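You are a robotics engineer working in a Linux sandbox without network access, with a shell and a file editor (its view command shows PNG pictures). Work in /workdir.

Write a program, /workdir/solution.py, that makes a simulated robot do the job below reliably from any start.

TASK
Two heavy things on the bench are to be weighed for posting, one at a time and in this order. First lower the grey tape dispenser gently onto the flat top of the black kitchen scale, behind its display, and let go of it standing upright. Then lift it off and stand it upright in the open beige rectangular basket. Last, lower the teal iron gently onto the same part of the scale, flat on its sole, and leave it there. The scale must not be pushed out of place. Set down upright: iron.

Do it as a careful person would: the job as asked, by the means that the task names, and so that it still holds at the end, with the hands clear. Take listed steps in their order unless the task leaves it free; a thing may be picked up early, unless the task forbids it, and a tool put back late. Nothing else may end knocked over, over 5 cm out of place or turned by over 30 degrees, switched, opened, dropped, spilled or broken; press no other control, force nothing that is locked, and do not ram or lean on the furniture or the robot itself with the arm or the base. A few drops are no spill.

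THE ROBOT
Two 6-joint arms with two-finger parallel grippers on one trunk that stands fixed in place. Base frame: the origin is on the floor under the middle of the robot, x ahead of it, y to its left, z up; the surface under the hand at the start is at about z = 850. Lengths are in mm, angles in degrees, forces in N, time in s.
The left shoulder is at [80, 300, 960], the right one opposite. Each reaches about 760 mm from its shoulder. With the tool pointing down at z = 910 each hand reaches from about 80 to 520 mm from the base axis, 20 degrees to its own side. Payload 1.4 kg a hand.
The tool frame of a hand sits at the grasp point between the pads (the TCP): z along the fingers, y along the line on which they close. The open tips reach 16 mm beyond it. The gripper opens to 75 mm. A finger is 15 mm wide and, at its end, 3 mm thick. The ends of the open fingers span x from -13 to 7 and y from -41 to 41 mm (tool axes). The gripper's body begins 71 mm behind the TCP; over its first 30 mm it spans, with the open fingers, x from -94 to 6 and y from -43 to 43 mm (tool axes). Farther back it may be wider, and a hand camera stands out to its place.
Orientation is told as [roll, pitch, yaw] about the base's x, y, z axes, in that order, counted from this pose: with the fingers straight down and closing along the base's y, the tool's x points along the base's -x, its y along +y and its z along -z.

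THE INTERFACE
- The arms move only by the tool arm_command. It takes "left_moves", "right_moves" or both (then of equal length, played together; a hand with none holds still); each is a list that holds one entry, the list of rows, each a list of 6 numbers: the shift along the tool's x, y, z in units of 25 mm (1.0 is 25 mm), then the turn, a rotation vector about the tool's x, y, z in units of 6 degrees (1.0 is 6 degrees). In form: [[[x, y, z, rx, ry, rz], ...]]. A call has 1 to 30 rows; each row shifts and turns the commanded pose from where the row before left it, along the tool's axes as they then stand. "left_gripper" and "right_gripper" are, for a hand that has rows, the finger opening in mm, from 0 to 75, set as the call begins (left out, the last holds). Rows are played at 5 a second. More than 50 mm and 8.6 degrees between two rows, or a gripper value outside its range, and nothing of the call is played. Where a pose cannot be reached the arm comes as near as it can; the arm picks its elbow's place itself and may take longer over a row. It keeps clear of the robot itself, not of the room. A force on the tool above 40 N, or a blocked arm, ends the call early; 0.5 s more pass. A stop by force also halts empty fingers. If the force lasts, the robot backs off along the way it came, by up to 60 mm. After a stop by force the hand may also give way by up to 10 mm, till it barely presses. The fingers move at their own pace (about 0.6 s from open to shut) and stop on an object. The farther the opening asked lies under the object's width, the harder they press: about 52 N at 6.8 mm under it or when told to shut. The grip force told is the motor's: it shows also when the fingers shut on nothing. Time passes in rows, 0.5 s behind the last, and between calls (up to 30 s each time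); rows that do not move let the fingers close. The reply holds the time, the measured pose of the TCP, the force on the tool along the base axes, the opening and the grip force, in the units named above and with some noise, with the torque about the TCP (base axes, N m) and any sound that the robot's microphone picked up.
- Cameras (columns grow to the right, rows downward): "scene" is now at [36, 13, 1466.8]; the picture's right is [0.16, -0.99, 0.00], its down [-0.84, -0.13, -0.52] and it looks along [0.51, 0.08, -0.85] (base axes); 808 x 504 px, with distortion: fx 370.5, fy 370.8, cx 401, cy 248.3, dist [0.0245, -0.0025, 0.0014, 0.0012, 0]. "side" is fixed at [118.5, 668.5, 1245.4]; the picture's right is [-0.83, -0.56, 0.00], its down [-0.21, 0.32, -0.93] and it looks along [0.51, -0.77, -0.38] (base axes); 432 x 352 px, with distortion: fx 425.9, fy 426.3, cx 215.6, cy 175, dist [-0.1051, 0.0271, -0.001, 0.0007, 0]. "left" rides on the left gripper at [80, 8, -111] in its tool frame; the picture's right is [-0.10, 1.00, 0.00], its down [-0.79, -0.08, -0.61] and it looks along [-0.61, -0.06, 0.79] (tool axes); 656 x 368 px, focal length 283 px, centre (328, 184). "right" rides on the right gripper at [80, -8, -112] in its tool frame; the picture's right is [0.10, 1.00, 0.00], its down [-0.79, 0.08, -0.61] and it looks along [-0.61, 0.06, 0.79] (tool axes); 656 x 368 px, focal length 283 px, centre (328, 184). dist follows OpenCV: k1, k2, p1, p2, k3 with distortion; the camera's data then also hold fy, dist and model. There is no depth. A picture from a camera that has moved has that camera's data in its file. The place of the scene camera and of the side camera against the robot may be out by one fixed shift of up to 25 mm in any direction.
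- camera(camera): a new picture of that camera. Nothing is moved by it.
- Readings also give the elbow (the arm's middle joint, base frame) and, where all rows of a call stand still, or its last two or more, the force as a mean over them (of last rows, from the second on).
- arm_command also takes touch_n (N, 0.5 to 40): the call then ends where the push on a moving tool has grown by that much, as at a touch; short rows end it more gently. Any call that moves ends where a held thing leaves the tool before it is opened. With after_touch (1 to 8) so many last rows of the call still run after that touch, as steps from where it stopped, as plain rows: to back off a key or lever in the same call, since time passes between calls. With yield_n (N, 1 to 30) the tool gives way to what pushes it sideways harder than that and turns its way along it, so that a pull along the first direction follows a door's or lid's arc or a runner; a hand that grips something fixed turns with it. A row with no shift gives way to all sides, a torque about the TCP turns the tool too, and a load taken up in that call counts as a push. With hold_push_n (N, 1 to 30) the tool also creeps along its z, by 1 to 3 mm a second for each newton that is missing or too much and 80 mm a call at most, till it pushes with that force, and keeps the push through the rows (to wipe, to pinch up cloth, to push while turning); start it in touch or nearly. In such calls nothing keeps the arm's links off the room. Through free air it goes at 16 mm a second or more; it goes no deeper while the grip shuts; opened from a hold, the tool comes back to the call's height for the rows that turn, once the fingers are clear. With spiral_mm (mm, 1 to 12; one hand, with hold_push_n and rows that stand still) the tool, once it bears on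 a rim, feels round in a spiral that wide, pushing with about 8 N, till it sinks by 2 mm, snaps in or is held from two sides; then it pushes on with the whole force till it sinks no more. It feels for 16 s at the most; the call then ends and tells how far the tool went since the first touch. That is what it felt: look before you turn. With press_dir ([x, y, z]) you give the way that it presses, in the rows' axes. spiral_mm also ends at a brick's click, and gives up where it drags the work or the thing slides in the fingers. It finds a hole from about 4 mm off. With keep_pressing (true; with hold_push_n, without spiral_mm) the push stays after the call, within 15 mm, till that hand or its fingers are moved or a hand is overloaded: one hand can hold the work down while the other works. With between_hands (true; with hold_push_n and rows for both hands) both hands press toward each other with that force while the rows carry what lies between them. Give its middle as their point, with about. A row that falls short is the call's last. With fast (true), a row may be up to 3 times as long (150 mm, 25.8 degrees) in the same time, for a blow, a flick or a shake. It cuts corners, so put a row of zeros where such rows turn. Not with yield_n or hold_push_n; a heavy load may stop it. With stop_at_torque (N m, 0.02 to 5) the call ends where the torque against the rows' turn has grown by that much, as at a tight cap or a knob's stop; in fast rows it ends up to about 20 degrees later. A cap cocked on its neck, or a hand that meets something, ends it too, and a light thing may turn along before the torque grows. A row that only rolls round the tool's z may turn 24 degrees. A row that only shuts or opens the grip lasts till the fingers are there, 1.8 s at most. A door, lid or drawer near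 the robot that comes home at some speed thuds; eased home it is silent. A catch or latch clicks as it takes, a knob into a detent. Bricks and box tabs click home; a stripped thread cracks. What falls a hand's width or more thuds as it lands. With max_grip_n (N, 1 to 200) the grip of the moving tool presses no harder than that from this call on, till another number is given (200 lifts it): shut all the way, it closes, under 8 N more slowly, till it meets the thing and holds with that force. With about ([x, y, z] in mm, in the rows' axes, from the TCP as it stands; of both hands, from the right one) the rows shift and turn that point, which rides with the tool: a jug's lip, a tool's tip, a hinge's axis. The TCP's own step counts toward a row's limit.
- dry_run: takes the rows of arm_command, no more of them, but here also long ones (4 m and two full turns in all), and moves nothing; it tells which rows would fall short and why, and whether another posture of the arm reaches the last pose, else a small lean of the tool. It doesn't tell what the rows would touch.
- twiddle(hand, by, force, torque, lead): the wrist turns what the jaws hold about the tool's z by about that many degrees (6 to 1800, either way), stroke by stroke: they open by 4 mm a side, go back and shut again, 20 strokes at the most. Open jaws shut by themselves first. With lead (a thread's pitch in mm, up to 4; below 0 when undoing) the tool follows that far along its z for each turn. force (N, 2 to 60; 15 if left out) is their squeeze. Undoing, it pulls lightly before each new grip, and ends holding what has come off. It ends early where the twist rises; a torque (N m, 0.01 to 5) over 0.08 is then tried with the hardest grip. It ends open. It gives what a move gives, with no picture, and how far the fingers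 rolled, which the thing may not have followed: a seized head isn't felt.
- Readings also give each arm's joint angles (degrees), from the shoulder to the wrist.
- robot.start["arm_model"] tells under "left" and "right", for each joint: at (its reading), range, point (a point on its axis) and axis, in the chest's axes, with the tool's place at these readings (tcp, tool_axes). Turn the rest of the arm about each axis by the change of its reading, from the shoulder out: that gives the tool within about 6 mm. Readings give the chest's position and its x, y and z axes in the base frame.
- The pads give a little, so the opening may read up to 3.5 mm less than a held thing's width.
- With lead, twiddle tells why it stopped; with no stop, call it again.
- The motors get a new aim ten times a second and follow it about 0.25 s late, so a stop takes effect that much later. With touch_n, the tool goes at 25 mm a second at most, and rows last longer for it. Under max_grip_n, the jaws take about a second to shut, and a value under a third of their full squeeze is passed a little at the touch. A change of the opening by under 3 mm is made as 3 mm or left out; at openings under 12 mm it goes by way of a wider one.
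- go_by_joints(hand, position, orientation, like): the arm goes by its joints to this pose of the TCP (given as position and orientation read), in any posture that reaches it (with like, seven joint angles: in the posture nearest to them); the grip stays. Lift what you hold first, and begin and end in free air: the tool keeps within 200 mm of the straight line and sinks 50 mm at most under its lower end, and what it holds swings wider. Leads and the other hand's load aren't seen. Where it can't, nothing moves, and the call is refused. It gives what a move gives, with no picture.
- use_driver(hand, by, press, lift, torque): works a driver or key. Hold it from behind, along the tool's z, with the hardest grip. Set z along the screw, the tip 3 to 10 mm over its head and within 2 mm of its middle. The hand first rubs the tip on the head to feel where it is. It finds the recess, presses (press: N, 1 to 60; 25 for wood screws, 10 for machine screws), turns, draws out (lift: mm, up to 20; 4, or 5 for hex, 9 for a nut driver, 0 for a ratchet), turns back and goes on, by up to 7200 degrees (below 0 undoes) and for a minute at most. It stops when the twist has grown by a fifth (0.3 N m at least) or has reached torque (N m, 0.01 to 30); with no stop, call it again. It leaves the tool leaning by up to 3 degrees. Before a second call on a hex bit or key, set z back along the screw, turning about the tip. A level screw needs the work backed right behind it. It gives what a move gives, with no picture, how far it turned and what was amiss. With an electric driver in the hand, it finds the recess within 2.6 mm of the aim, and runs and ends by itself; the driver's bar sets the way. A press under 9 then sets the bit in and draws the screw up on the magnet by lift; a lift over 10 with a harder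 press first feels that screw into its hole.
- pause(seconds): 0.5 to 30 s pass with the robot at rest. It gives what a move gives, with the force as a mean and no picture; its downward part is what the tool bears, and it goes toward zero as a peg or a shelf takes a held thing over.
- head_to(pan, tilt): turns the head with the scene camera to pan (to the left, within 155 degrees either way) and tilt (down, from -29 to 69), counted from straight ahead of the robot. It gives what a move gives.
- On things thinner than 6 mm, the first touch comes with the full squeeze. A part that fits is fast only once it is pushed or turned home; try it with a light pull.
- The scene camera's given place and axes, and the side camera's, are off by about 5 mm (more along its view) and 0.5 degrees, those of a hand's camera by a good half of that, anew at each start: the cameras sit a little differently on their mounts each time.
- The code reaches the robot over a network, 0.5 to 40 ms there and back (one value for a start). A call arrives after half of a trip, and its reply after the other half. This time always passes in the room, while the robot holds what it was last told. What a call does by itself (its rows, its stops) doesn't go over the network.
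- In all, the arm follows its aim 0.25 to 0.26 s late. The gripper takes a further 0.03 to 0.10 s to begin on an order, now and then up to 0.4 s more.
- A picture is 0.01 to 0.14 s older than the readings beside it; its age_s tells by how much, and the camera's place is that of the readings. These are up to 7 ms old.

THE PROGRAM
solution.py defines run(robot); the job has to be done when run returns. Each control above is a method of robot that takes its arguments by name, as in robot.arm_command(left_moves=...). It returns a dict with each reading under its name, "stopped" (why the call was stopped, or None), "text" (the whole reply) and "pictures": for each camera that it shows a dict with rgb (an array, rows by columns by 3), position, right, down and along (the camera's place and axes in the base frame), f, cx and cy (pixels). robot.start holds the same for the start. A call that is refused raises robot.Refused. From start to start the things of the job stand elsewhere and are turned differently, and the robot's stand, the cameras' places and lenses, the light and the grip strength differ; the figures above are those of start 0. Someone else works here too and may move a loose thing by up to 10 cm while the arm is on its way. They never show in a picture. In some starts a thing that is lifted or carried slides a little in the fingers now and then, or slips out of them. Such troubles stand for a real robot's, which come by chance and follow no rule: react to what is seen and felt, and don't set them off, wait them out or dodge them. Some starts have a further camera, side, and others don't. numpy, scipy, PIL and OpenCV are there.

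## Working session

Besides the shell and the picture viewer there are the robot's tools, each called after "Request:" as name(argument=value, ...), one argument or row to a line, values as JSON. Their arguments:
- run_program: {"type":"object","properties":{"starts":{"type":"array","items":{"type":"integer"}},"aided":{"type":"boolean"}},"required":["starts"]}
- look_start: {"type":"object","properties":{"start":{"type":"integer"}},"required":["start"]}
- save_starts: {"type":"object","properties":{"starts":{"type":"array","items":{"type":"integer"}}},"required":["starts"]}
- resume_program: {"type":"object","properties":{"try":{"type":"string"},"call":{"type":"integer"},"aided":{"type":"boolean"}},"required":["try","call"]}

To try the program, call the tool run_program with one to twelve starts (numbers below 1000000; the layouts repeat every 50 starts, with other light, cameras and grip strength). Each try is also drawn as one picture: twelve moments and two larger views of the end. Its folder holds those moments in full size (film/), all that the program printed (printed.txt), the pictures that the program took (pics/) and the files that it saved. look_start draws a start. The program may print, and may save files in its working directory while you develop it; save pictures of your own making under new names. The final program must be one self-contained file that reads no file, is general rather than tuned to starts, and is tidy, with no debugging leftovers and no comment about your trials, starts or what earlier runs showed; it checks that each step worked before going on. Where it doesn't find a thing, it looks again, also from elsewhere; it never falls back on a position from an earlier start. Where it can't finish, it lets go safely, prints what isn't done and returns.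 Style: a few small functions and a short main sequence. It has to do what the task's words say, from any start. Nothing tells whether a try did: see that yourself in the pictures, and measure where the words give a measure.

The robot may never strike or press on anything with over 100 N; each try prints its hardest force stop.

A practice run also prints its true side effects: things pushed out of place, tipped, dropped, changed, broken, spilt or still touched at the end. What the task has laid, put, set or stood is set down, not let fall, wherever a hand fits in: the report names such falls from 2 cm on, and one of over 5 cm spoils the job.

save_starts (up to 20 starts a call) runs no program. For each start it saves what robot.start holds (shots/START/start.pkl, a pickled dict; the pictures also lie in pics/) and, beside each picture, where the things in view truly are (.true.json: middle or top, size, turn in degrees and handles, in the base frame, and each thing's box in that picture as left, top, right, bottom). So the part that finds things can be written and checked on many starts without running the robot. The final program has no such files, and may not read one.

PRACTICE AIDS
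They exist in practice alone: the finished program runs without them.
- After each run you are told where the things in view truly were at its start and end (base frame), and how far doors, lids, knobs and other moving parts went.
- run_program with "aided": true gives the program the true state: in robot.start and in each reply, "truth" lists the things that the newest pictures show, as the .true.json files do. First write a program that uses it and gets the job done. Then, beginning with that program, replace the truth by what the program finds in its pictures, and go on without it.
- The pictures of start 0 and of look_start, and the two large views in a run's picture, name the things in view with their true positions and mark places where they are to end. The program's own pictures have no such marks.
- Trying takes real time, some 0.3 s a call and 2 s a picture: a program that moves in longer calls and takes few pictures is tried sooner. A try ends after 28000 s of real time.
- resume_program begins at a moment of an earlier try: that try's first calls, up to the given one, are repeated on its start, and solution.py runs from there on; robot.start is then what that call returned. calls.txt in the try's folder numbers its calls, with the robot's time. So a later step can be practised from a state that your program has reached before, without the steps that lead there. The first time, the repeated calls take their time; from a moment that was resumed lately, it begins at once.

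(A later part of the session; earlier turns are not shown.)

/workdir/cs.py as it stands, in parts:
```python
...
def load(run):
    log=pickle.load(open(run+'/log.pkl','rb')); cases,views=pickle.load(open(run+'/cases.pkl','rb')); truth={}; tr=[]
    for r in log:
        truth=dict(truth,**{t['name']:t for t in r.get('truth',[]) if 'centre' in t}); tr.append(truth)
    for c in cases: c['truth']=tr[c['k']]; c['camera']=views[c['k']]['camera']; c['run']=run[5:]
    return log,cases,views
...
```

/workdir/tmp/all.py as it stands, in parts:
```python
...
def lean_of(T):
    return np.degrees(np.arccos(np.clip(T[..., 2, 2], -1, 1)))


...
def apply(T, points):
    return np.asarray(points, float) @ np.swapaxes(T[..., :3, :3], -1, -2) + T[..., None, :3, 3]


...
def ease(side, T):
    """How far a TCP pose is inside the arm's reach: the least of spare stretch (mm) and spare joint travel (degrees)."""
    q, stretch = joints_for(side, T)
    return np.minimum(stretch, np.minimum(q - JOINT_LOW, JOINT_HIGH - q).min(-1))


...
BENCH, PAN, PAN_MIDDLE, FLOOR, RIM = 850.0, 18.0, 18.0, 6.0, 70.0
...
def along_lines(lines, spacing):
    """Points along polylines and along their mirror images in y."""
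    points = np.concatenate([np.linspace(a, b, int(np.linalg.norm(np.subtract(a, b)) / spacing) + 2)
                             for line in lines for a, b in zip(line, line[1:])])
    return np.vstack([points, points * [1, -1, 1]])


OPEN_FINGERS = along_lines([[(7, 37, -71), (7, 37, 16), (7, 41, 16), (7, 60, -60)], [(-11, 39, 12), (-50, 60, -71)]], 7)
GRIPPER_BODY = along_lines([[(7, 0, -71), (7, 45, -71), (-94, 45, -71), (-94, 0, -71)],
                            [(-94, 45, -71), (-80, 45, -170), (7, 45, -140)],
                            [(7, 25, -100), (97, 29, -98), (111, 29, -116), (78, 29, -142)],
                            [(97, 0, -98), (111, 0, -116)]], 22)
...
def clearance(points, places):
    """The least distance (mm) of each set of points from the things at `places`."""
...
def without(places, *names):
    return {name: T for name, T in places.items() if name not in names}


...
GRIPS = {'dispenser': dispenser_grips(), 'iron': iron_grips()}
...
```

```bash
cd /workdir && cp old/final_065.py solution.py; cut -c1-200 runs/067_start213808/out.txt | head -70; python - <<'E'
import pickle
log=pickle.load(open('/workdir/runs/067_start213808/log.pkl','rb'))
last=None
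for k,r in enumerate(log):
    for t in r.get('truth',[]):
        if t['name']=='tape dispenser' and k<14: print(k,t)
        if t['name']=='scrap basket':
            p=t.get('top') or t.get('centre')
            if last is None or abs(p[0]-last[0])+abs(p[1]-last[1])>2: print(k,r.get('t'),p); last=p
E
```

```text
  7 137.3 survey             |ir[ 4 10  0]-0 |di[-7 10 10]-1 LEAN24/21
  9 149.8 examine basket     m0.80 n289 x 5.2 d[-0.9 -8.6 -7.9] |sc[4 9 0]-0 |ba[6 3 0]1 z850 t0
 11 152.2 examine basket     m0.81 n406 x 1.0 d[ 1.  -2.1  1.3] |sc[4 8 0]-0 |ba[6 1 0]1 z850 t0
PLAN left dispenser ['basket'] 64.9 [26.  0. 38.] 58 spot [12.  0.] -132
      review ('dispenser', np.float64(0.38), np.float64(0.52), np.True_, array([61.,  9.]))
 13 156.3 examine dispenser  m0.50 n202 x 0.1 d[ 0.6 -1.3  3.2] |sc[4 3 0]-0 |di[-32  50  12]9 z850 t21
Trouble: the dispenser is not where it was.
 15 159.8 relaxed            off[0. 0. 0.] [-0.  0.  0.]
 21 173.6 survey             |sc[4 1 0]-0 |ba[5 0 0]0 |ir[ 5 -2  0]-0 |di[-6 -4 11]-0 LEAN21/21
 23 182.7 examine basket     m0.84 n236 x 0.9 d[-1.1 -3.3  0.3] |sc[ 5 -1  0]-0 |ba[ 4 -2  0]0 z850 t0
 25 185.1 examine basket     m0.85 n295 x 0.2 d[ 0.4 -0.7  0.7] |sc[ 6 -1  0]-0 |ba[ 5 -3  0]0 z850 t0
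PLAN left dispenser ['basket'] 1.24 [34.  0. 67.] 66 spot [ 0. -6.] 12
 27 188.6 examine dispenser  m0.74 n178 x 0.7 d[-0.9 -2.8 -0.8] |sc[ 6 -1  0]-0 |di[-7 -8 12]-1 z850 t21
 29 192.1 examine dispenser  m0.64 n229 x 0.6 d[-0.5 -2.1 -0.5] |sc[ 5 -1  0]-0 |di[-7 -9 11]-1 z850 t21
   !! wide 30.6 [34.  -0.2 66.2]
 39 218.3 held dispenser     m0.93 n457 x 0.0 d[0. 0. 0.] w25 grip[35.2 -1.4 67.6] rot[ 0. -0.  0.] seen sc0.0 ba0.0 ir0.0 |sc[ 5 -1  0]-0 |di[12 -7 17]-5 z850 t47
Trouble: the held thing left the tool.
Trouble: the dispenser is not in the hand.
 43 223.7 relaxed            off[0. 0. 0.] [-0. -0. -0.]
 50 240.2 survey             |sc[7 0 0]-0 |ba[14  0  0]-0 |ir[ 7 -3  0]-1 |di[ 3 -9  7]-2 LEAN35/46
 53 251.7 examine basket     m0.80 n227 x 3.1 d[-5.4 -4.5 -0.4] |sc[8 0 0]-0 |ba[11 -2  0]0 z850 t0
 55 254.1 examine basket     m0.84 n281 x 0.4 d[-0.7 -0.8  0.6] |sc[8 0 0]-0 |ba[10 -2  0]0 z850 t0
PLAN left dispenser ['basket'] 2.28 [34.  0. 67.] 66 spot [0. 0.] 6
 57 258.2 examine dispenser  m0.57 n159 x 0.9 d[ 0.1 -2.1  0.9] |sc[8 0 0]-0 |di[-14 -14  21]-1 z850 t46
 59 262.3 examine dispenser  m0.56 n217 x 1.3 d[ 0.  -3.5  0.4] |sc[8 0 0]-0 |di[-14 -15  21]-1 z850 t46
 64 272.1 held dispenser     m0.94 n457 x 0.0 d[0. 0. 0.] w19 grip[34.6 -5.  63.5] rot[-0.  0. -0.] seen ba0.0 ir0.4 |sc[8 0 0]-0 |di[-15 -15  25]0 z850 t45
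 84 287.7 held dispenser     m0.68 n457 x 0.0 d[0. 0. 0.] w19 grip[34.6 -5.  63.5] rot[0. 0. 0.] seen sc0.9 ba0.6 ir0.5 |sc[7 0 0]-0 |di[ 3 -7 -1]0 z895 t0
 94 296.4 over               off[1.9 0.4 0.4] [ 0.3 -0.3  0.3]
 95 296.4 held dispenser     m0.67 n457 x 0.0 d[0.5 0.  0.5] w19 grip[35.1 -5.  63.5] rot[-0.   0.5  0. ] seen ba0.0 ir0.7 |sc[7 0 0]-0 |di[ 7 -8 14]0 z932 t10
Trouble: the basket is not where it was.
 97 296.4 held dispenser     m0.67 n457 x 0.0 d[ 0.5 -0.5 -0.5] w19 grip[35.1 -5.  63. ] rot[ 0. -1. -0.] seen ba0.0 ir0.7 |sc[7 0 0]-0 |di[ 8 -9 17]0 z932 t10
100 300.4 held dispenser     m0.65 n457 x 0.0 d[0. 0. 0.] w19 grip[34.6 -5.  63.5] rot[-0.   0.5  0. ] seen ba0.0 ir0.7 |sc[7 0 0]-0 |di[  7 -10  12]0 z936 t8
109 308.4 over               off[ 0.  -0.6 -0.1] [ 0.1 -0.3 -0. ]
110 308.4 held dispenser     m0.69 n457 x 0.0 d[0. 0. 0.] w19 grip[34.6 -5.  63.5] rot[-0. -0. -0.] seen sc0.9 ba0.6 ir0.5 |sc[7 1 0]-0 |di[ 4 -9 -2]0 z897 t0
112 317.7 near               off[0.3 0.8 0.3] [-0.1  0.   0.3]
113 320.4 touch              off[ 1.2 -1.5  5.1] [-1.4 -1.9 -0.8]
114 322.9 borne              off[1.1 0.4 0.2] [-2.4 -3.  -1.8]
116 325.9 relaxed            off[0. 0. 0.] [-0.  0.  0.]
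122 340.5 survey             |sc[ 4 -3  0]-0 |ba[ 4 -4  0]-1 |ir[ 4 -5  0]-1 |di[ -4 -10  11]-1 LEAN19/36
124 350.3 examine basket     m0.88 n273 x 1.7 d[ 2.1 -3.5 -3.4] |sc[ 4 -3  0]-0 |ba[ 6 -6  0]-1 z850 t0
126 352.7 examine basket     m0.84 n345 x 0.9 d[-0.4 -0.8 -1.9] |sc[ 4 -3  0]-0 |ba[ 6 -6  0]-1 z850 t0
PLAN left dispenser ['basket'] 1.46 [34.  0. 67.] 66 spot [  0. -12.] 18
      review ('dispenser', np.float64(0.65), np.float64(0.65), np.False_, array([0., 0.]))
128 356.6 examine dispenser  m0.35 n177 x 1.0 d[-2.3  0.   0. ] |sc[ 4 -3  0]-0 |di[ -4 -10  10]-3 z850 t36
      review ('dispenser', np.float64(0.51), np.float64(0.54), np.False_, array([31.,  8.]))
130 359.7 examine dispenser  m0.68 n217 x 2.5 d[-12.8  -7.4   7.4] |sc[ 4 -3  0]-0 |di[-17 -17  17]-4 z850 t36
135 371.5 held dispenser     m0.95 n454 x 0.0 d[0. 0. 0.] w19 grip[34.1  3.3 70. ] rot[-0.  0. -0.] seen ba0.0 ir0.0 |sc[ 4 -3  0]-0 |di[-18 -16   9]-1 z850 t33
138 378.8 held dispenser     m0.63 n454 x 0.0 d[ 0.5 -0.5 -1.5] w19 grip[34.6  3.2 69.5] rot[-0.  -1.5  0.1] seen sc0.7 ba0.7 ir0.4 |sc[ 5 -3  0]-0 |di[  8 -11  -2]2 z899 t5
150 388.9 over               off[ 1.4  0.9 -0.3] [ 0.1 -0.1  0.5]
151 388.9 held dispenser     m0.55 n454 x 0.0 d[0. 0. 0.] w19 grip[34.1  3.3 70. ] rot[ 0.   1.5 -0.1] seen ba0.8 |sc[ 5 -3  0]-0 |di[16 -9  7]2 z931 t8
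154 391.7 above              off[-0.1 -0.4  0.2] [-0.1 -0.1 -0. ]
165 399.9 in                 off[1.6 0.1 1.6] [-0.3 -0.8  0.1]
172 405.0 near               off[ 0.1 -0.3  0.2] [-0.  -0.  -0.2]
181 411.6 touch              off[ 2.1 -0.5 -4.3] [-0.4 -1.2  0. ]
182 414.1 borne              off[ 1.9 -1.3 -8.2] [-0.8 -1.  -0. ]
184 416.8 relaxed            off[0. 0. 0.] [-0.  0. -0.]
190 431.8 survey             |sc[ 4 -4  0]-0 |ba[ 4 -4  0]-1 |ir[ 3 -6  0]-1 |di[ 8 -7  0]0
192 435.2 survey             |sc[ 4 -4  0]-1 |ba[ 4 -4  0]-1 |ir[ 3 -6  0]-1 |di[ 7 -6  0]0
END 435.2
0 {'name': 'tape dispenser', 'centre': [602.0, 77.0, 894.0], 'size': [150.0, 58.0, 72.0], 'yaw': 114.0, 'tilt': 21, 'foot_top_z': [850.0, 938.0]}
0 131.2 [712.0, 121.0, 856.0]
1 {'name': 'tape dispenser', 'centre': [602.0, 77.0, 894.0], 'size': [150.0, 58.0, 72.0], 'yaw': 114.0, 'tilt': 21, 'foot_top_z': [850.0, 938.0]}
2 {'name': 'tape dispenser', 'centre': [602.0, 77.0, 894.0], 'size': [150.0, 58.0, 72.0], 'yaw': 114.0, 'tilt': 21, 'foot_top_z': [850.0, 938.0]}
3 {'name': 'tape dispenser', 'centre': [602.0, 77.0, 894.0], 'size': [150.0, 58.0, 72.0], 'yaw': 114.0, 'tilt': 21, 'foot_top_z': [850.0, 938.0]}
4 {'name': 'tape dispenser', 'centre': [602.0, 77.0, 894.0], 'size': [150.0, 58.0, 72.0], 'yaw': 114.0, 'tilt': 21, 'foot_top_z': [850.0, 938.0]}
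5 {'name': 'tape dispenser', 'centre': [602.0, 77.0, 894.0], 'size': [150.0, 58.0, 72.0], 'yaw': 114.0, 'tilt': 21, 'foot_top_z': [850.0, 938.0]}
6 {'name': 'tape dispenser', 'centre': [602.0, 77.0, 894.0], 'size': [150.0, 58.0, 72.0], 'yaw': 114.0, 'tilt': 21, 'foot_top_z': [850.0, 938.0]}
7 {'name': 'tape dispenser', 'centre': [602.0, 77.0, 894.0], 'size': [150.0, 58.0, 72.0], 'yaw': 114.0, 'tilt': 21, 'foot_top_z': [850.0, 938.0]}
8 {'name': 'tape dispenser', 'centre': [602.0, 77.0, 894.0], 'size': [150.0, 58.0, 72.0], 'yaw': 114.0, 'tilt': 21, 'foot_top_z': [850.0, 938.0]}
9 {'name': 'tape dispenser', 'centre': [602.0, 77.0, 894.0], 'size': [150.0, 58.0, 72.0], 'yaw': 114.0, 'tilt': 21, 'foot_top_z': [850.0, 938.0]}
10 {'name': 'tape dispenser', 'centre': [602.0, 77.0, 894.0], 'size': [150.0, 58.0, 72.0], 'yaw': 114.0, 'tilt': 21, 'foot_top_z': [850.0, 938.0]}
11 {'name': 'tape dispenser', 'centre': [602.0, 77.0, 894.0], 'size': [150.0, 58.0, 72.0], 'yaw': 114.0, 'tilt': 21, 'foot_top_z': [850.0, 938.0]}
12 {'name': 'tape dispenser', 'centre': [602.0, 77.0, 894.0], 'size': [150.0, 58.0, 72.0], 'yaw': 114.0, 'tilt': 21, 'foot_top_z': [850.0, 938.0]}
13 {'name': 'tape dispenser', 'centre': [602.0, 77.0, 894.0], 'size': [150.0, 58.0, 72.0], 'yaw': 114.0, 'tilt': 21, 'foot_top_z': [850.0, 938.0]}
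33 205.7 [706.0, 131.0, 867.0]
38 218.3 [700.0, 132.0, 863.0]
40 220.3 [694.0, 120.0, 878.0]
40 220.3 [699.0, 124.0, 906.0]
41 221.0 [696.0, 123.0, 876.0]
41 221.0 [701.0, 127.0, 905.0]
42 222.2 [697.0, 123.0, 876.0]
42 222.2 [702.0, 127.0, 904.0]
43 223.7 [698.0, 123.0, 856.0]
58 262.3 [716.0, 105.0, 856.0]
60 266.9 [740.0, 71.0, 856.0]
63 272.1 [743.0, 70.0, 856.0]
131 365.8 [747.0, 67.0, 856.0]
```

```bash
cd /workdir && cat runs/03[78]*/out.txt runs/04*/out.txt runs/06[347]*/out.txt | grep -oE "held (dispenser|iron) .* w[0-9]+ " | awk '{print $2,$NF}' | sort | uniq -c; grep -h "wide" runs/0[346]*/out.txt | head; cat > f7.py <<'E'
import sys,pickle; sys.path.insert(0,'src')
from job import *
np.set_printoptions(precision=1,suppress=True,linewidth=200)
log=pickle.load(open('runs/067_start213808/log.pkl','rb'))
for k in (25,55,126):
    places=log[k]['notes'][-1][1]; n='dispenser'; G,gr=GRIPS[n]; T=places[n]@G; oth=without(places,n)
    print(k,'lean',lean_of(places[n]).round())
    GAP=along_lines([[(7,0,16),(7,37,16)]],7)
    for i in range(14,24):
        print('  ',G[i,:3,3],round(180-lean_of(G[i])),'ease',ease('left',T[i]).round(),'body',clearance(apply(T[i],GRIPPER_BODY),oth).round(),(apply(T[i],GRIPPER_BODY)[:,2].min()-BENCH).round(),'fingers',clearance(apply(T[i],OPEN_FINGERS),oth).round(),'gap',clearance(apply(T[i],GAP),oth).round())
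E
python f7.py
```

```text
    161 dispenser w19
      1 dispenser w25
    358 dispenser w58
     45 iron w28
    109 iron w29
      1 iron w31
      3 iron w32
   !! wide 30.6 [34.  -0.2 66.2]
25 lean 21.0
   [10.  0. 23.] 0 ease -158.0 body 13.0 82.0 fingers -3.0 gap 5.0
   [10.  0. 23.] 10 ease -133.0 body 17.0 81.0 fingers -3.0 gap 5.0
   [10.  0. 23.] 20 ease -106.0 body 13.0 77.0 fingers -2.0 gap 6.0
   [10.  0. 23.] 30 ease -77.0 body 7.0 58.0 fingers -2.0 gap 6.0
   [10.  0. 23.] 40 ease -45.0 body 3.0 36.0 fingers -2.0 gap 7.0
   [16.  0. 27.] 47 ease -21.0 body 2.0 24.0 fingers -3.0 gap 7.0
   [22.  0. 32.] 53 ease 0.0 body 2.0 16.0 fingers -3.0 gap 5.0
   [30.  0. 38.] 57 ease 14.0 body -2.0 11.0 fingers -3.0 gap 3.0
   [34.  0. 43.] 60 ease 24.0 body 2.0 8.0 fingers -3.0 gap 1.0
   [34.  0. 67.] 66 ease 28.0 body 10.0 15.0 fingers 0.0 gap -3.0
55 lean 45.0
   [10.  0. 23.] 0 ease -198.0 body 13.0 55.0 fingers -3.0 gap 4.0
   [10.  0. 23.] 10 ease -175.0 body 10.0 55.0 fingers -2.0 gap 3.0
   [10.  0. 23.] 20 ease -148.0 body 5.0 52.0 fingers -2.0 gap 3.0
   [10.  0. 23.] 30 ease -117.0 body 1.0 44.0 fingers -3.0 gap 3.0
   [10.  0. 23.] 40 ease -80.0 body -1.0 27.0 fingers -3.0 gap 5.0
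   [16.  0. 27.] 47 ease -51.0 body 1.0 18.0 fingers -2.0 gap 7.0
   [22.  0. 32.] 53 ease -24.0 body 2.0 12.0 fingers -3.0 gap 11.0
   [30.  0. 38.] 57 ease -6.0 body 0.0 8.0 fingers -3.0 gap 13.0
   [34.  0. 43.] 60 ease 7.0 body -3.0 6.0 fingers -3.0 gap 12.0
   [34.  0. 67.] 66 ease 20.0 body 3.0 11.0 fingers -3.0 gap -1.0
126 lean 21.0
   [10.  0. 23.] 0 ease -143.0 body 10.0 80.0 fingers -3.0 gap 3.0
   [10.  0. 23.] 10 ease -120.0 body 11.0 77.0 fingers -3.0 gap 1.0
   [10.  0. 23.] 20 ease -95.0 body 10.0 69.0 fingers -2.0 gap 1.0
   [10.  0. 23.] 30 ease -67.0 body 15.0 48.0 fingers -2.0 gap 1.0
   [10.  0. 23.] 40 ease -38.0 body 14.0 25.0 fingers -3.0 gap 2.0
   [16.  0. 27.] 47 ease -15.0 body 25.0 13.0 fingers -3.0 gap 6.0
   [22.  0. 32.] 53 ease 4.0 body 30.0 3.0 fingers -3.0 gap 3.0
   [30.  0. 38.] 57 ease 18.0 body 39.0 -2.0 fingers 1.0 gap 8.0
   [34.  0. 43.] 60 ease 27.0 body 47.0 -5.0 fingers 4.0 gap 11.0
   [34.  0. 67.] 66 ease 23.0 body 100.0 2.0 fingers 3.0 gap 8.0
```

```bash
cd /workdir && md5sum solution.py old/final_065.py && ls src runs | head -100 && wc -l src/*.py solution.py && cat mk.sh && cat d2.py
```

```text
e0baa0780ed90c123a8755cb64fc29a0  solution.py
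e0baa0780ed90c123a8755cb64fc29a0  old/final_065.py
runs:
002_start0
003_start0
004_start0
005_start1
005_start12
005_start2
005_start4
005_start6
005_start7
006_start0
007_start1
008_start3
009_start18
009_start9
010_start11
010_start17
011_start11
011_start17
012_start11
013_start10
013_start13
013_start15
013_start3
013_start5
013_start8
014_start16
014_start3
014_start55
014_start62
014_start68
014_start7
015_start3
016_start16
016_start55
016_start62
016_start68
017_start10
018_start8
019_start19
020_start0
020_start3
020_start58
021_start8
022_start8
023_start3
024_start3
025_start11
025_start12
025_start3
025_start7
026_start12
027_start1
027_start12
027_start15
027_start16
028_start12
029_start1
029_start12
029_start15
029_start16
030_start1
031_start1
032_start12
033_start1
033_start12
033_start16
034_start2
035_start2
036_start2
037_start50
037_start52
037_start54
037_start55
037_start56
037_start58
037_start59
037_start60
038_start53
038_start57
038_start61
038_start63
038_start64
038_start65
038_start67
038_start68
038_start69
040_start57
040_start61
040_start63
040_start65
040_start67
041_start100
041_start101
041_start102
041_start103
041_start104
041_start105
041_start106
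041_start107
   183 src/arm.py
    36 src/cal.py
    30 src/dev.py
   181 src/geo.py
   313 src/job.py
   144 src/plan.py
   105 src/room.py
   270 src/see.py
    82 src/shapes.py
   137 src/track.py
    48 src/wrap.py
    32 src/x10.py
    11 src/x11.py
     8 src/x12.py
    40 src/x9.py
    66 src/xarm.py
  1402 solution.py
  3088 total
cd /workdir/src
cat geo.py shapes.py room.py plan.py see.py track.py arm.py job.py | sed -E 's/^from (geo|shapes|room|plan|see|track|arm) import \*$/\n/' > /workdir/tmp/all.py
if [ "$1" = final ]; then grep -v '# DEBUG$' /workdir/tmp/all.py > /workdir/solution.py; else cat /workdir/tmp/all.py wrap.py $1 > /workdir/solution.py; fi
import sys, json, glob, cv2, numpy as np
rows=[]
for run in sys.argv[2:]:
    fs=sorted(glob.glob(run+'/pics/*_scene.png'))[1:]
    ims=[]
    for f in fs:
        d=json.load(open(f[:-4]+'.json')); im=cv2.imread(f)
        p=np.array([560,30,870])-d['position']; z=p@d['along']; u=d['cx']+d['f']*(p@d['right'])/z; v=d['cy']+d['f']*(p@d['down'])/z
        k=d['f']/z*1.0
        c=cv2.getRectSubPix(im,(int(640*k),int(440*k)),(float(u),float(v)+10)); c=cv2.resize(c,(220,152),interpolation=cv2.INTER_AREA)
        cv2.putText(c,run[-2:]+' '+f.split('/')[-1][:3],(2,12),0,.45,(0,0,255),1); ims.append(c)
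    ims=ims[:8]+[np.zeros_like(ims[0])]*(8-len(ims)); rows.append(np.hstack(ims)); print(run,len(fs))
cv2.imwrite(sys.argv[1],np.vstack(rows))
```

```bash
cd /workdir && cat src/job.py
```

```text
from arm import *
# ---------------------------------------------------------------- the job

SIGNS = {'left': 1, 'right': -1}
PARKING = {side: standing(250, 520 * sign, 1080, 50 * sign) @ turn('y', -20) @ DOWN for side, sign in SIGNS.items()}
LOOKOUTS = {side: standing(280, 210 * sign, 1080, -18 * sign) @ turn('y', -17) @ DOWN for side, sign in SIGNS.items()}
HEAD_POSES = ((-5, 50), (15, 42), (-28, 55))
STEPS = (('dispenser', ['scale', 'basket']), ('dispenser', ['basket']), ('iron', ['scale']))


def report(trouble):
    print(f'Trouble: {trouble}.')


def park(arm):
    """Rise straight out from between the things, and wait aside with open fingers."""
    height = arm.pose[2, 3]
    if height < 1050:
        arm.move(*(lifted(arm.side, arm.pose, z - height, range(0, 41, 5)) for z in (max(height, 1000), 1050)), step=20)
    arm.travel(PARKING[arm.side])
    arm.check(arm.aim_at(PARKING[arm.side]))
    if arm.opening < NEARLY_OPEN:
        arm.fingers(75)


def examine(arm, name):
    """Look with the empty hand; the things around the named one show how the hand truly stands."""
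    view, tracker = arm.look(), arm.tracker
    tracker.observe_fingers(view, arm.opening)
    seen = {other: tracker.observe(view, other) for other in without(tracker.places, name)}
    before, score = tracker.places[name], .4
    if name in FOOTPRINTS and not stands_on('basket', name, tracker.places):
        score = tracker.review(view, name, tracker.rivals(name, before))
        print('      review', tracker.reviewed) if tracker.reviewed[3] or score < .7 else 0  # DEBUG
    matched = tracker.observe(view, name)
    if score > max(.5, (matched or 0) + .35):  # it is in view, but farther off than expected
        tracker.loosen(name, 16 * rest_doubt(before))
        matched = tracker.observe(view, name)
    if stands_on('basket', name, tracker.places):
        matched = matched or seen.get('basket')
    note('examine ' + name, tracker, arm, view)  # DEBUG
    if not matched or score < .3 or gap(tracker.places[name], before)[0] > 20:
        raise Trouble(f'the {name} is not where it was')


def check_hold(arm, name):
    """Look at how the thing sits in the hand; returns how well each of the other things was seen at its place."""
    if not arm.holding:
        raise Trouble(f'the {name} is not in the hand')
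    view, tracker = arm.look(), arm.tracker
    before = arm.grip  # DEBUG
    tracker.correct(view)
    arm.hold = arm.hold or Hold(view, SHAPES[name], arm.pose, arm.grip, arm.opening)
    arm.grip = arm.hold.grip_in(view, arm.pose)
    tracker.put(name, arm.pose @ inv(arm.grip), 0)
    seen = {other: tracker.observe(view, other) for other in without(tracker.places, name)}
    tracker.put(name, arm.pose @ inv(arm.grip), 0)
    tracker.debug = (name, *arm.hold.debug)  # DEBUG
    note('held ' + name, tracker, arm, view, before, seen=seen)  # DEBUG
    return seen


def clasp(arm, origin, grip):
    """Move in on a thing at `origin` and shut the fingers; if they meet a wider part under the grip, try a little higher."""
    way = [origin @ grip @ shift(z=-25), origin @ grip]
    for _ in range(3):
        arm.reach(*way, step=10)
        arm.grip = inv(origin) @ arm.pose
        arm.fingers(0)
        if arm.opening < arm.width + WIDTH_SLACK:
            return
        print('   !! wide', arm.opening, arm.grip[:3, 3])  # DEBUG
        arm.grip, way = None, [shift(z=3) @ way[-1]]
        arm.fingers(75)


def take(arm, name, grip):
    """Close in on a thing, looking twice, and grip it; returns where it stood."""
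    places = arm.tracker.places
    arm.misses.append(places[name] @ grip)  # it counts as a miss till the thing is in the hand
    arm.travel(standoff(arm.side, places[name] @ grip, 130, places))
    examine(arm, name)
    arm.move(standoff(arm.side, places[name] @ grip, 60, places), step=20)
    examine(arm, name)
    origin, arm.width = places[name], width_at(name, grip)
    clasp(arm, origin, grip)
    check_hold(arm, name)
    arm.misses.pop()
    return origin


def lift(arm, name, T):
    """Take up the weight of the held thing and raise the tool to T."""
    weight, centre = WEIGHTS[name]
    arm.bear(weight * np.r_[1, apply(inv(arm.grip), [centre])[0]], 4)
    arm.move(T, step=12)
    check_hold(arm, name)


def carry(arm, head, name, support, spot):
    """Lift the held thing, take it over a spot of the support, and make sure that the support is still there."""
    places = arm.tracker.places

    def way():
        return carry_way(arm.side, name, arm.grip, places[name], place_of(support, places) @ spot, without(places, name))
    lift(arm, name, way()[0])
    poses = way()
    if support == 'basket':
        poses[-1] = basket_entry(arm.side, arm.grip, places[support] @ spot)[0]
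    arm.move(*poses, step=25)
    note('over', arm.tracker, arm, goal=poses[-1])  # DEBUG
    if not check_hold(arm, name).get(support, True) and arm.tracker.observe(head.look(), support) == 0:
        raise Trouble(f'the {support} is not where it was')


def enter_basket(arm, name, spot):
    """Bring the held thing down past the rim; if it comes down on the rim, lift it, look and try again."""
    for margin in (0, 7, 14):
        way = basket_entry(arm.side, arm.grip, arm.tracker.places['basket'] @ spot, margin)
        arm.reach(way[0], step=8)
        note('above', arm.tracker, arm, goal=way[0])  # DEBUG
        arm.move(*way[1:], step=7)
        note('in', arm.tracker, arm, goal=way[-1])  # DEBUG
        if arm.pose[2, 3] < way[-1][2, 3] + 8:
            return
        arm.move(way[0], step=8)
        check_hold(arm, name)
    raise Trouble(f'the {name} does not go into the basket')


def lower(arm, T):
    """Lower the tool through the pose T till something stops it, and hand the weight over."""
    for depth in range(6, 120, 8):
        arm.move(shift(z=-depth) @ T, step=4)
        if arm.pose[2, 3] > T[2, 3] - depth + 3:
            break
    note('touch', arm.tracker, arm, goal=T)  # DEBUG
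    arm.bear(NO_LOAD, 10)
    note('borne', arm.tracker, arm, goal=T)  # DEBUG


def deliver(arm, head, name, support, spot):
    """Stand the held thing on a spot of the support (or of the bench)."""
    if support == 'basket' and stands_on(support, name, arm.tracker.places):
        lift(arm, name, shift(z=15) @ arm.pose)
    else:
        carry(arm, head, name, support, spot)
        if support == 'basket':
            enter_basket(arm, name, spot)
    T = drawn_in(arm.side, place_of(support, arm.tracker.places) @ spot @ arm.grip)
    arm.reach(shift(z=10) @ T, step=10)
    note('near', arm.tracker, arm, goal=shift(z=10) @ T)  # DEBUG
    lower(arm, T)
    if not arm.holding:
        raise Trouble(f'the {name} is not in the hand')


def let_go(arm, name):
    """Open the hand, draw it back and park it."""
    tracker = arm.tracker
    arm.release()
    if arm.grip is not None:
        place = resting(name, arm.pose @ inv(arm.grip), tracker.places)
        tracker.put(name, place, rest_doubt(place))
    note('relaxed', tracker, arm, goal=arm.pose)  # DEBUG
    arm.grip = arm.hold = None
    near, far = (standoff(arm.side, arm.pose, back, tracker.places) for back in (60, 130))
    arm.move(shift(z=6) @ arm.pose @ shift(z=-20), shift(z=15) @ near, far, step=15)
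    park(arm)


def put_back(arm, head, name, support, spot):
    """After a mishap, return the held thing to its old spot, or set it down where it is if that is inside the basket."""
    check_hold(arm, name)
    if in_basket(shift(z=-25) @ arm.tracker.places[name], arm.tracker.places):
        lower(arm, arm.pose)
    else:
        deliver(arm, head, name, support, spot)


def move_thing(arm, head, name, grip, support, spot):
    """Take a thing to a spot of the support, or back if that fails; returns whether it was the hand that set it down."""
    places = arm.tracker.places
    spot = inv(place_of(support, places)) @ spot
    try:
        origin = take(arm, name, grip)
        source = support_at(origin, places)
        origin = inv(place_of(source, places)) @ origin
        try:
            deliver(arm, head, name, support, spot)
        except Trouble as trouble:
            report(trouble)
            put_back(arm, head, name, source, origin)
    except Trouble as trouble:
        report(trouble)
        if arm.grip is not None and arm.opening > 10:
            lower(arm, arm.pose)
    finally:
        set_down = arm.holding
        let_go(arm, name)
    return set_down


def plan_leg(arms, name, supports):
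    """The arm, grip, support and spot for the next move; a thing that stands awkwardly is first turned on the bench."""
    places = arms['left'].tracker.places

    def route(side, *supports):
        stops = [(support, *SPOTS[support](name, places)) for support in supports]
        return best_route(side, name, places, stops, arms[side].misses)
    risk, grip, spot, side = min(((*route(side, *supports), side) for side in arms), key=lambda plan: plan[0])
    arm = arms[side]
    if risk > 1.2 and name == 'dispenser' and not support_at(places[name], places):
        detour = min(((*route(side, None, *supports), side) for side in arms), key=lambda plan: plan[0])
        if detour[0] < risk - .3:
            print('PLAN turn', round(risk, 2), round(detour[0], 2), detour[1][:3, 3], round(180 - lean_of(detour[1])))  # DEBUG
            return arms[detour[3]], detour[1], None, detour[2]
    if supports[0] == 'basket':
        for back in (200, 130):
            arm.travel(standoff(side, shift(z=20) @ spot @ grip, back, places))
            examine(arm, 'basket')
        risk, grip, spot = route(side, *supports)
    local = inv(places[supports[0]]) @ spot  # DEBUG
    print('PLAN', side, name, supports, round(risk, 2), grip[:3, 3], round(180 - lean_of(grip)), 'spot', local[:2, 3], round(yaw_of(local)))  # DEBUG
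    return arm, grip, supports[0], spot


def stands_well(name, support, places):
    """Whether a thing stands upright in the basket, or on the middle of the scale's pan."""
    local = inv(places[support]) @ places[name]
    return stands_on(support, name, places) and (support == 'basket' or np.hypot(local[0, 3] - PAN_MIDDLE, local[1, 3]) < 25)


def bring(arms, head, name, supports):
    """Stand a thing on the first of the supports, so that it can go on to the others."""
    for _ in range(10):
        try:
            arm, grip, support, spot = plan_leg(arms, name, supports)
            set_down = move_thing(arm, head, name, grip, support, spot)
        except Trouble as trouble:
            report(trouble)
            set_down = False
            for arm in arms.values():
                park(arm)
        head.survey(['scale', 'basket', name])
        if set_down and stands_well(name, supports[0], head.tracker.places):
            return
    raise Trouble(f'the {name} could not be stood on the {supports[0]}')


class Head:
    """The scene camera."""

    def __init__(self, robot, tracker, arms):
        self.robot, self.tracker, self.arms = robot, tracker, arms

    def look(self):
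        """A picture with the arms masked."""
        view = View(self.robot.camera(camera='scene')['pictures']['scene'])
        view.camera = 'scene'
        self.tracker.correct(view)
        view.hide([part for arm in self.arms.values() for part in arm.parts()], np.eye(4), 5)
        view.robot_mask = view.hidden.copy()
        return view

    def views(self):
        """Pictures of the bench: from the head, turned one way after another, and then from each hand."""
        for pan, tilt in HEAD_POSES:
            self.robot.head_to(pan=pan, tilt=tilt)
            yield self.look()
        for arm in self.arms.values():
            arm.travel(LOOKOUTS[arm.side])
            view = arm.look()
            park(arm)
            yield view

    def survey(self, names):
        """Find the things anew, looking again for those that are not found; returns the last picture."""
        for view in self.views():
            names = [name for name in names if not self.tracker.find(view, name)]
            note('survey', self.tracker, pose=view.pose)  # DEBUG
            if not names:
                return view
        raise Trouble(f'the {names[0]} was not found')


def check_result(head, first_view, scale_before):
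    """Make sure that what was done earlier still holds."""
    head.survey(['dispenser'])
    if not stands_well('dispenser', 'basket', head.tracker.places):
        raise Trouble('the dispenser does not stand in the basket any more')
    if gap(head.tracker.seen_from(first_view, 'scale'), scale_before)[0] > 20:
        raise Trouble('the scale is out of place')


def run(robot):
    tracker = Tracker()
    arms = {side: Arm(robot, side, tracker) for side in BASES}
    head = Head(robot, tracker, arms)
    steps = list(STEPS)
    try:
        for arm in arms.values():
            park(arm)
        first_view = head.survey(['scale', 'basket', 'iron', 'dispenser'])
        scale_before = tracker.seen_from(first_view, 'scale')
        while steps:
            bring(arms, head, *steps[0])
            steps.pop(0)
        check_result(head, first_view, scale_before)
    except (Trouble, robot.Refused) as trouble:
        report(trouble)
        for name, supports in steps:
            print(f'Not done: {name} to the {supports[0]}.')
```

```bash
cd /workdir && ls -d runs/065* && python d2.py tmp/m1.png runs/065_start102703 runs/065_start324913 runs/065_start435020 runs/065_start546127 runs/065_start657232 && python d2.py tmp/m2.png runs/065_start768337 runs/065_start879442 runs/065_start980547 runs/065_start191649 runs/065_start213808
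```

```text
runs/065_start102703
runs/065_start191649
runs/065_start213808
runs/065_start324913
runs/065_start435020
runs/065_start546127
runs/065_start657232
runs/065_start768337
runs/065_start879442
runs/065_start980547
runs/065_start102703 5
runs/065_start324913 5
runs/065_start435020 6
runs/065_start546127 6
runs/065_start657232 7
runs/065_start768337 5
runs/065_start879442 7
runs/065_start980547 5
runs/065_start191649 5
runs/065_start213808 9
```

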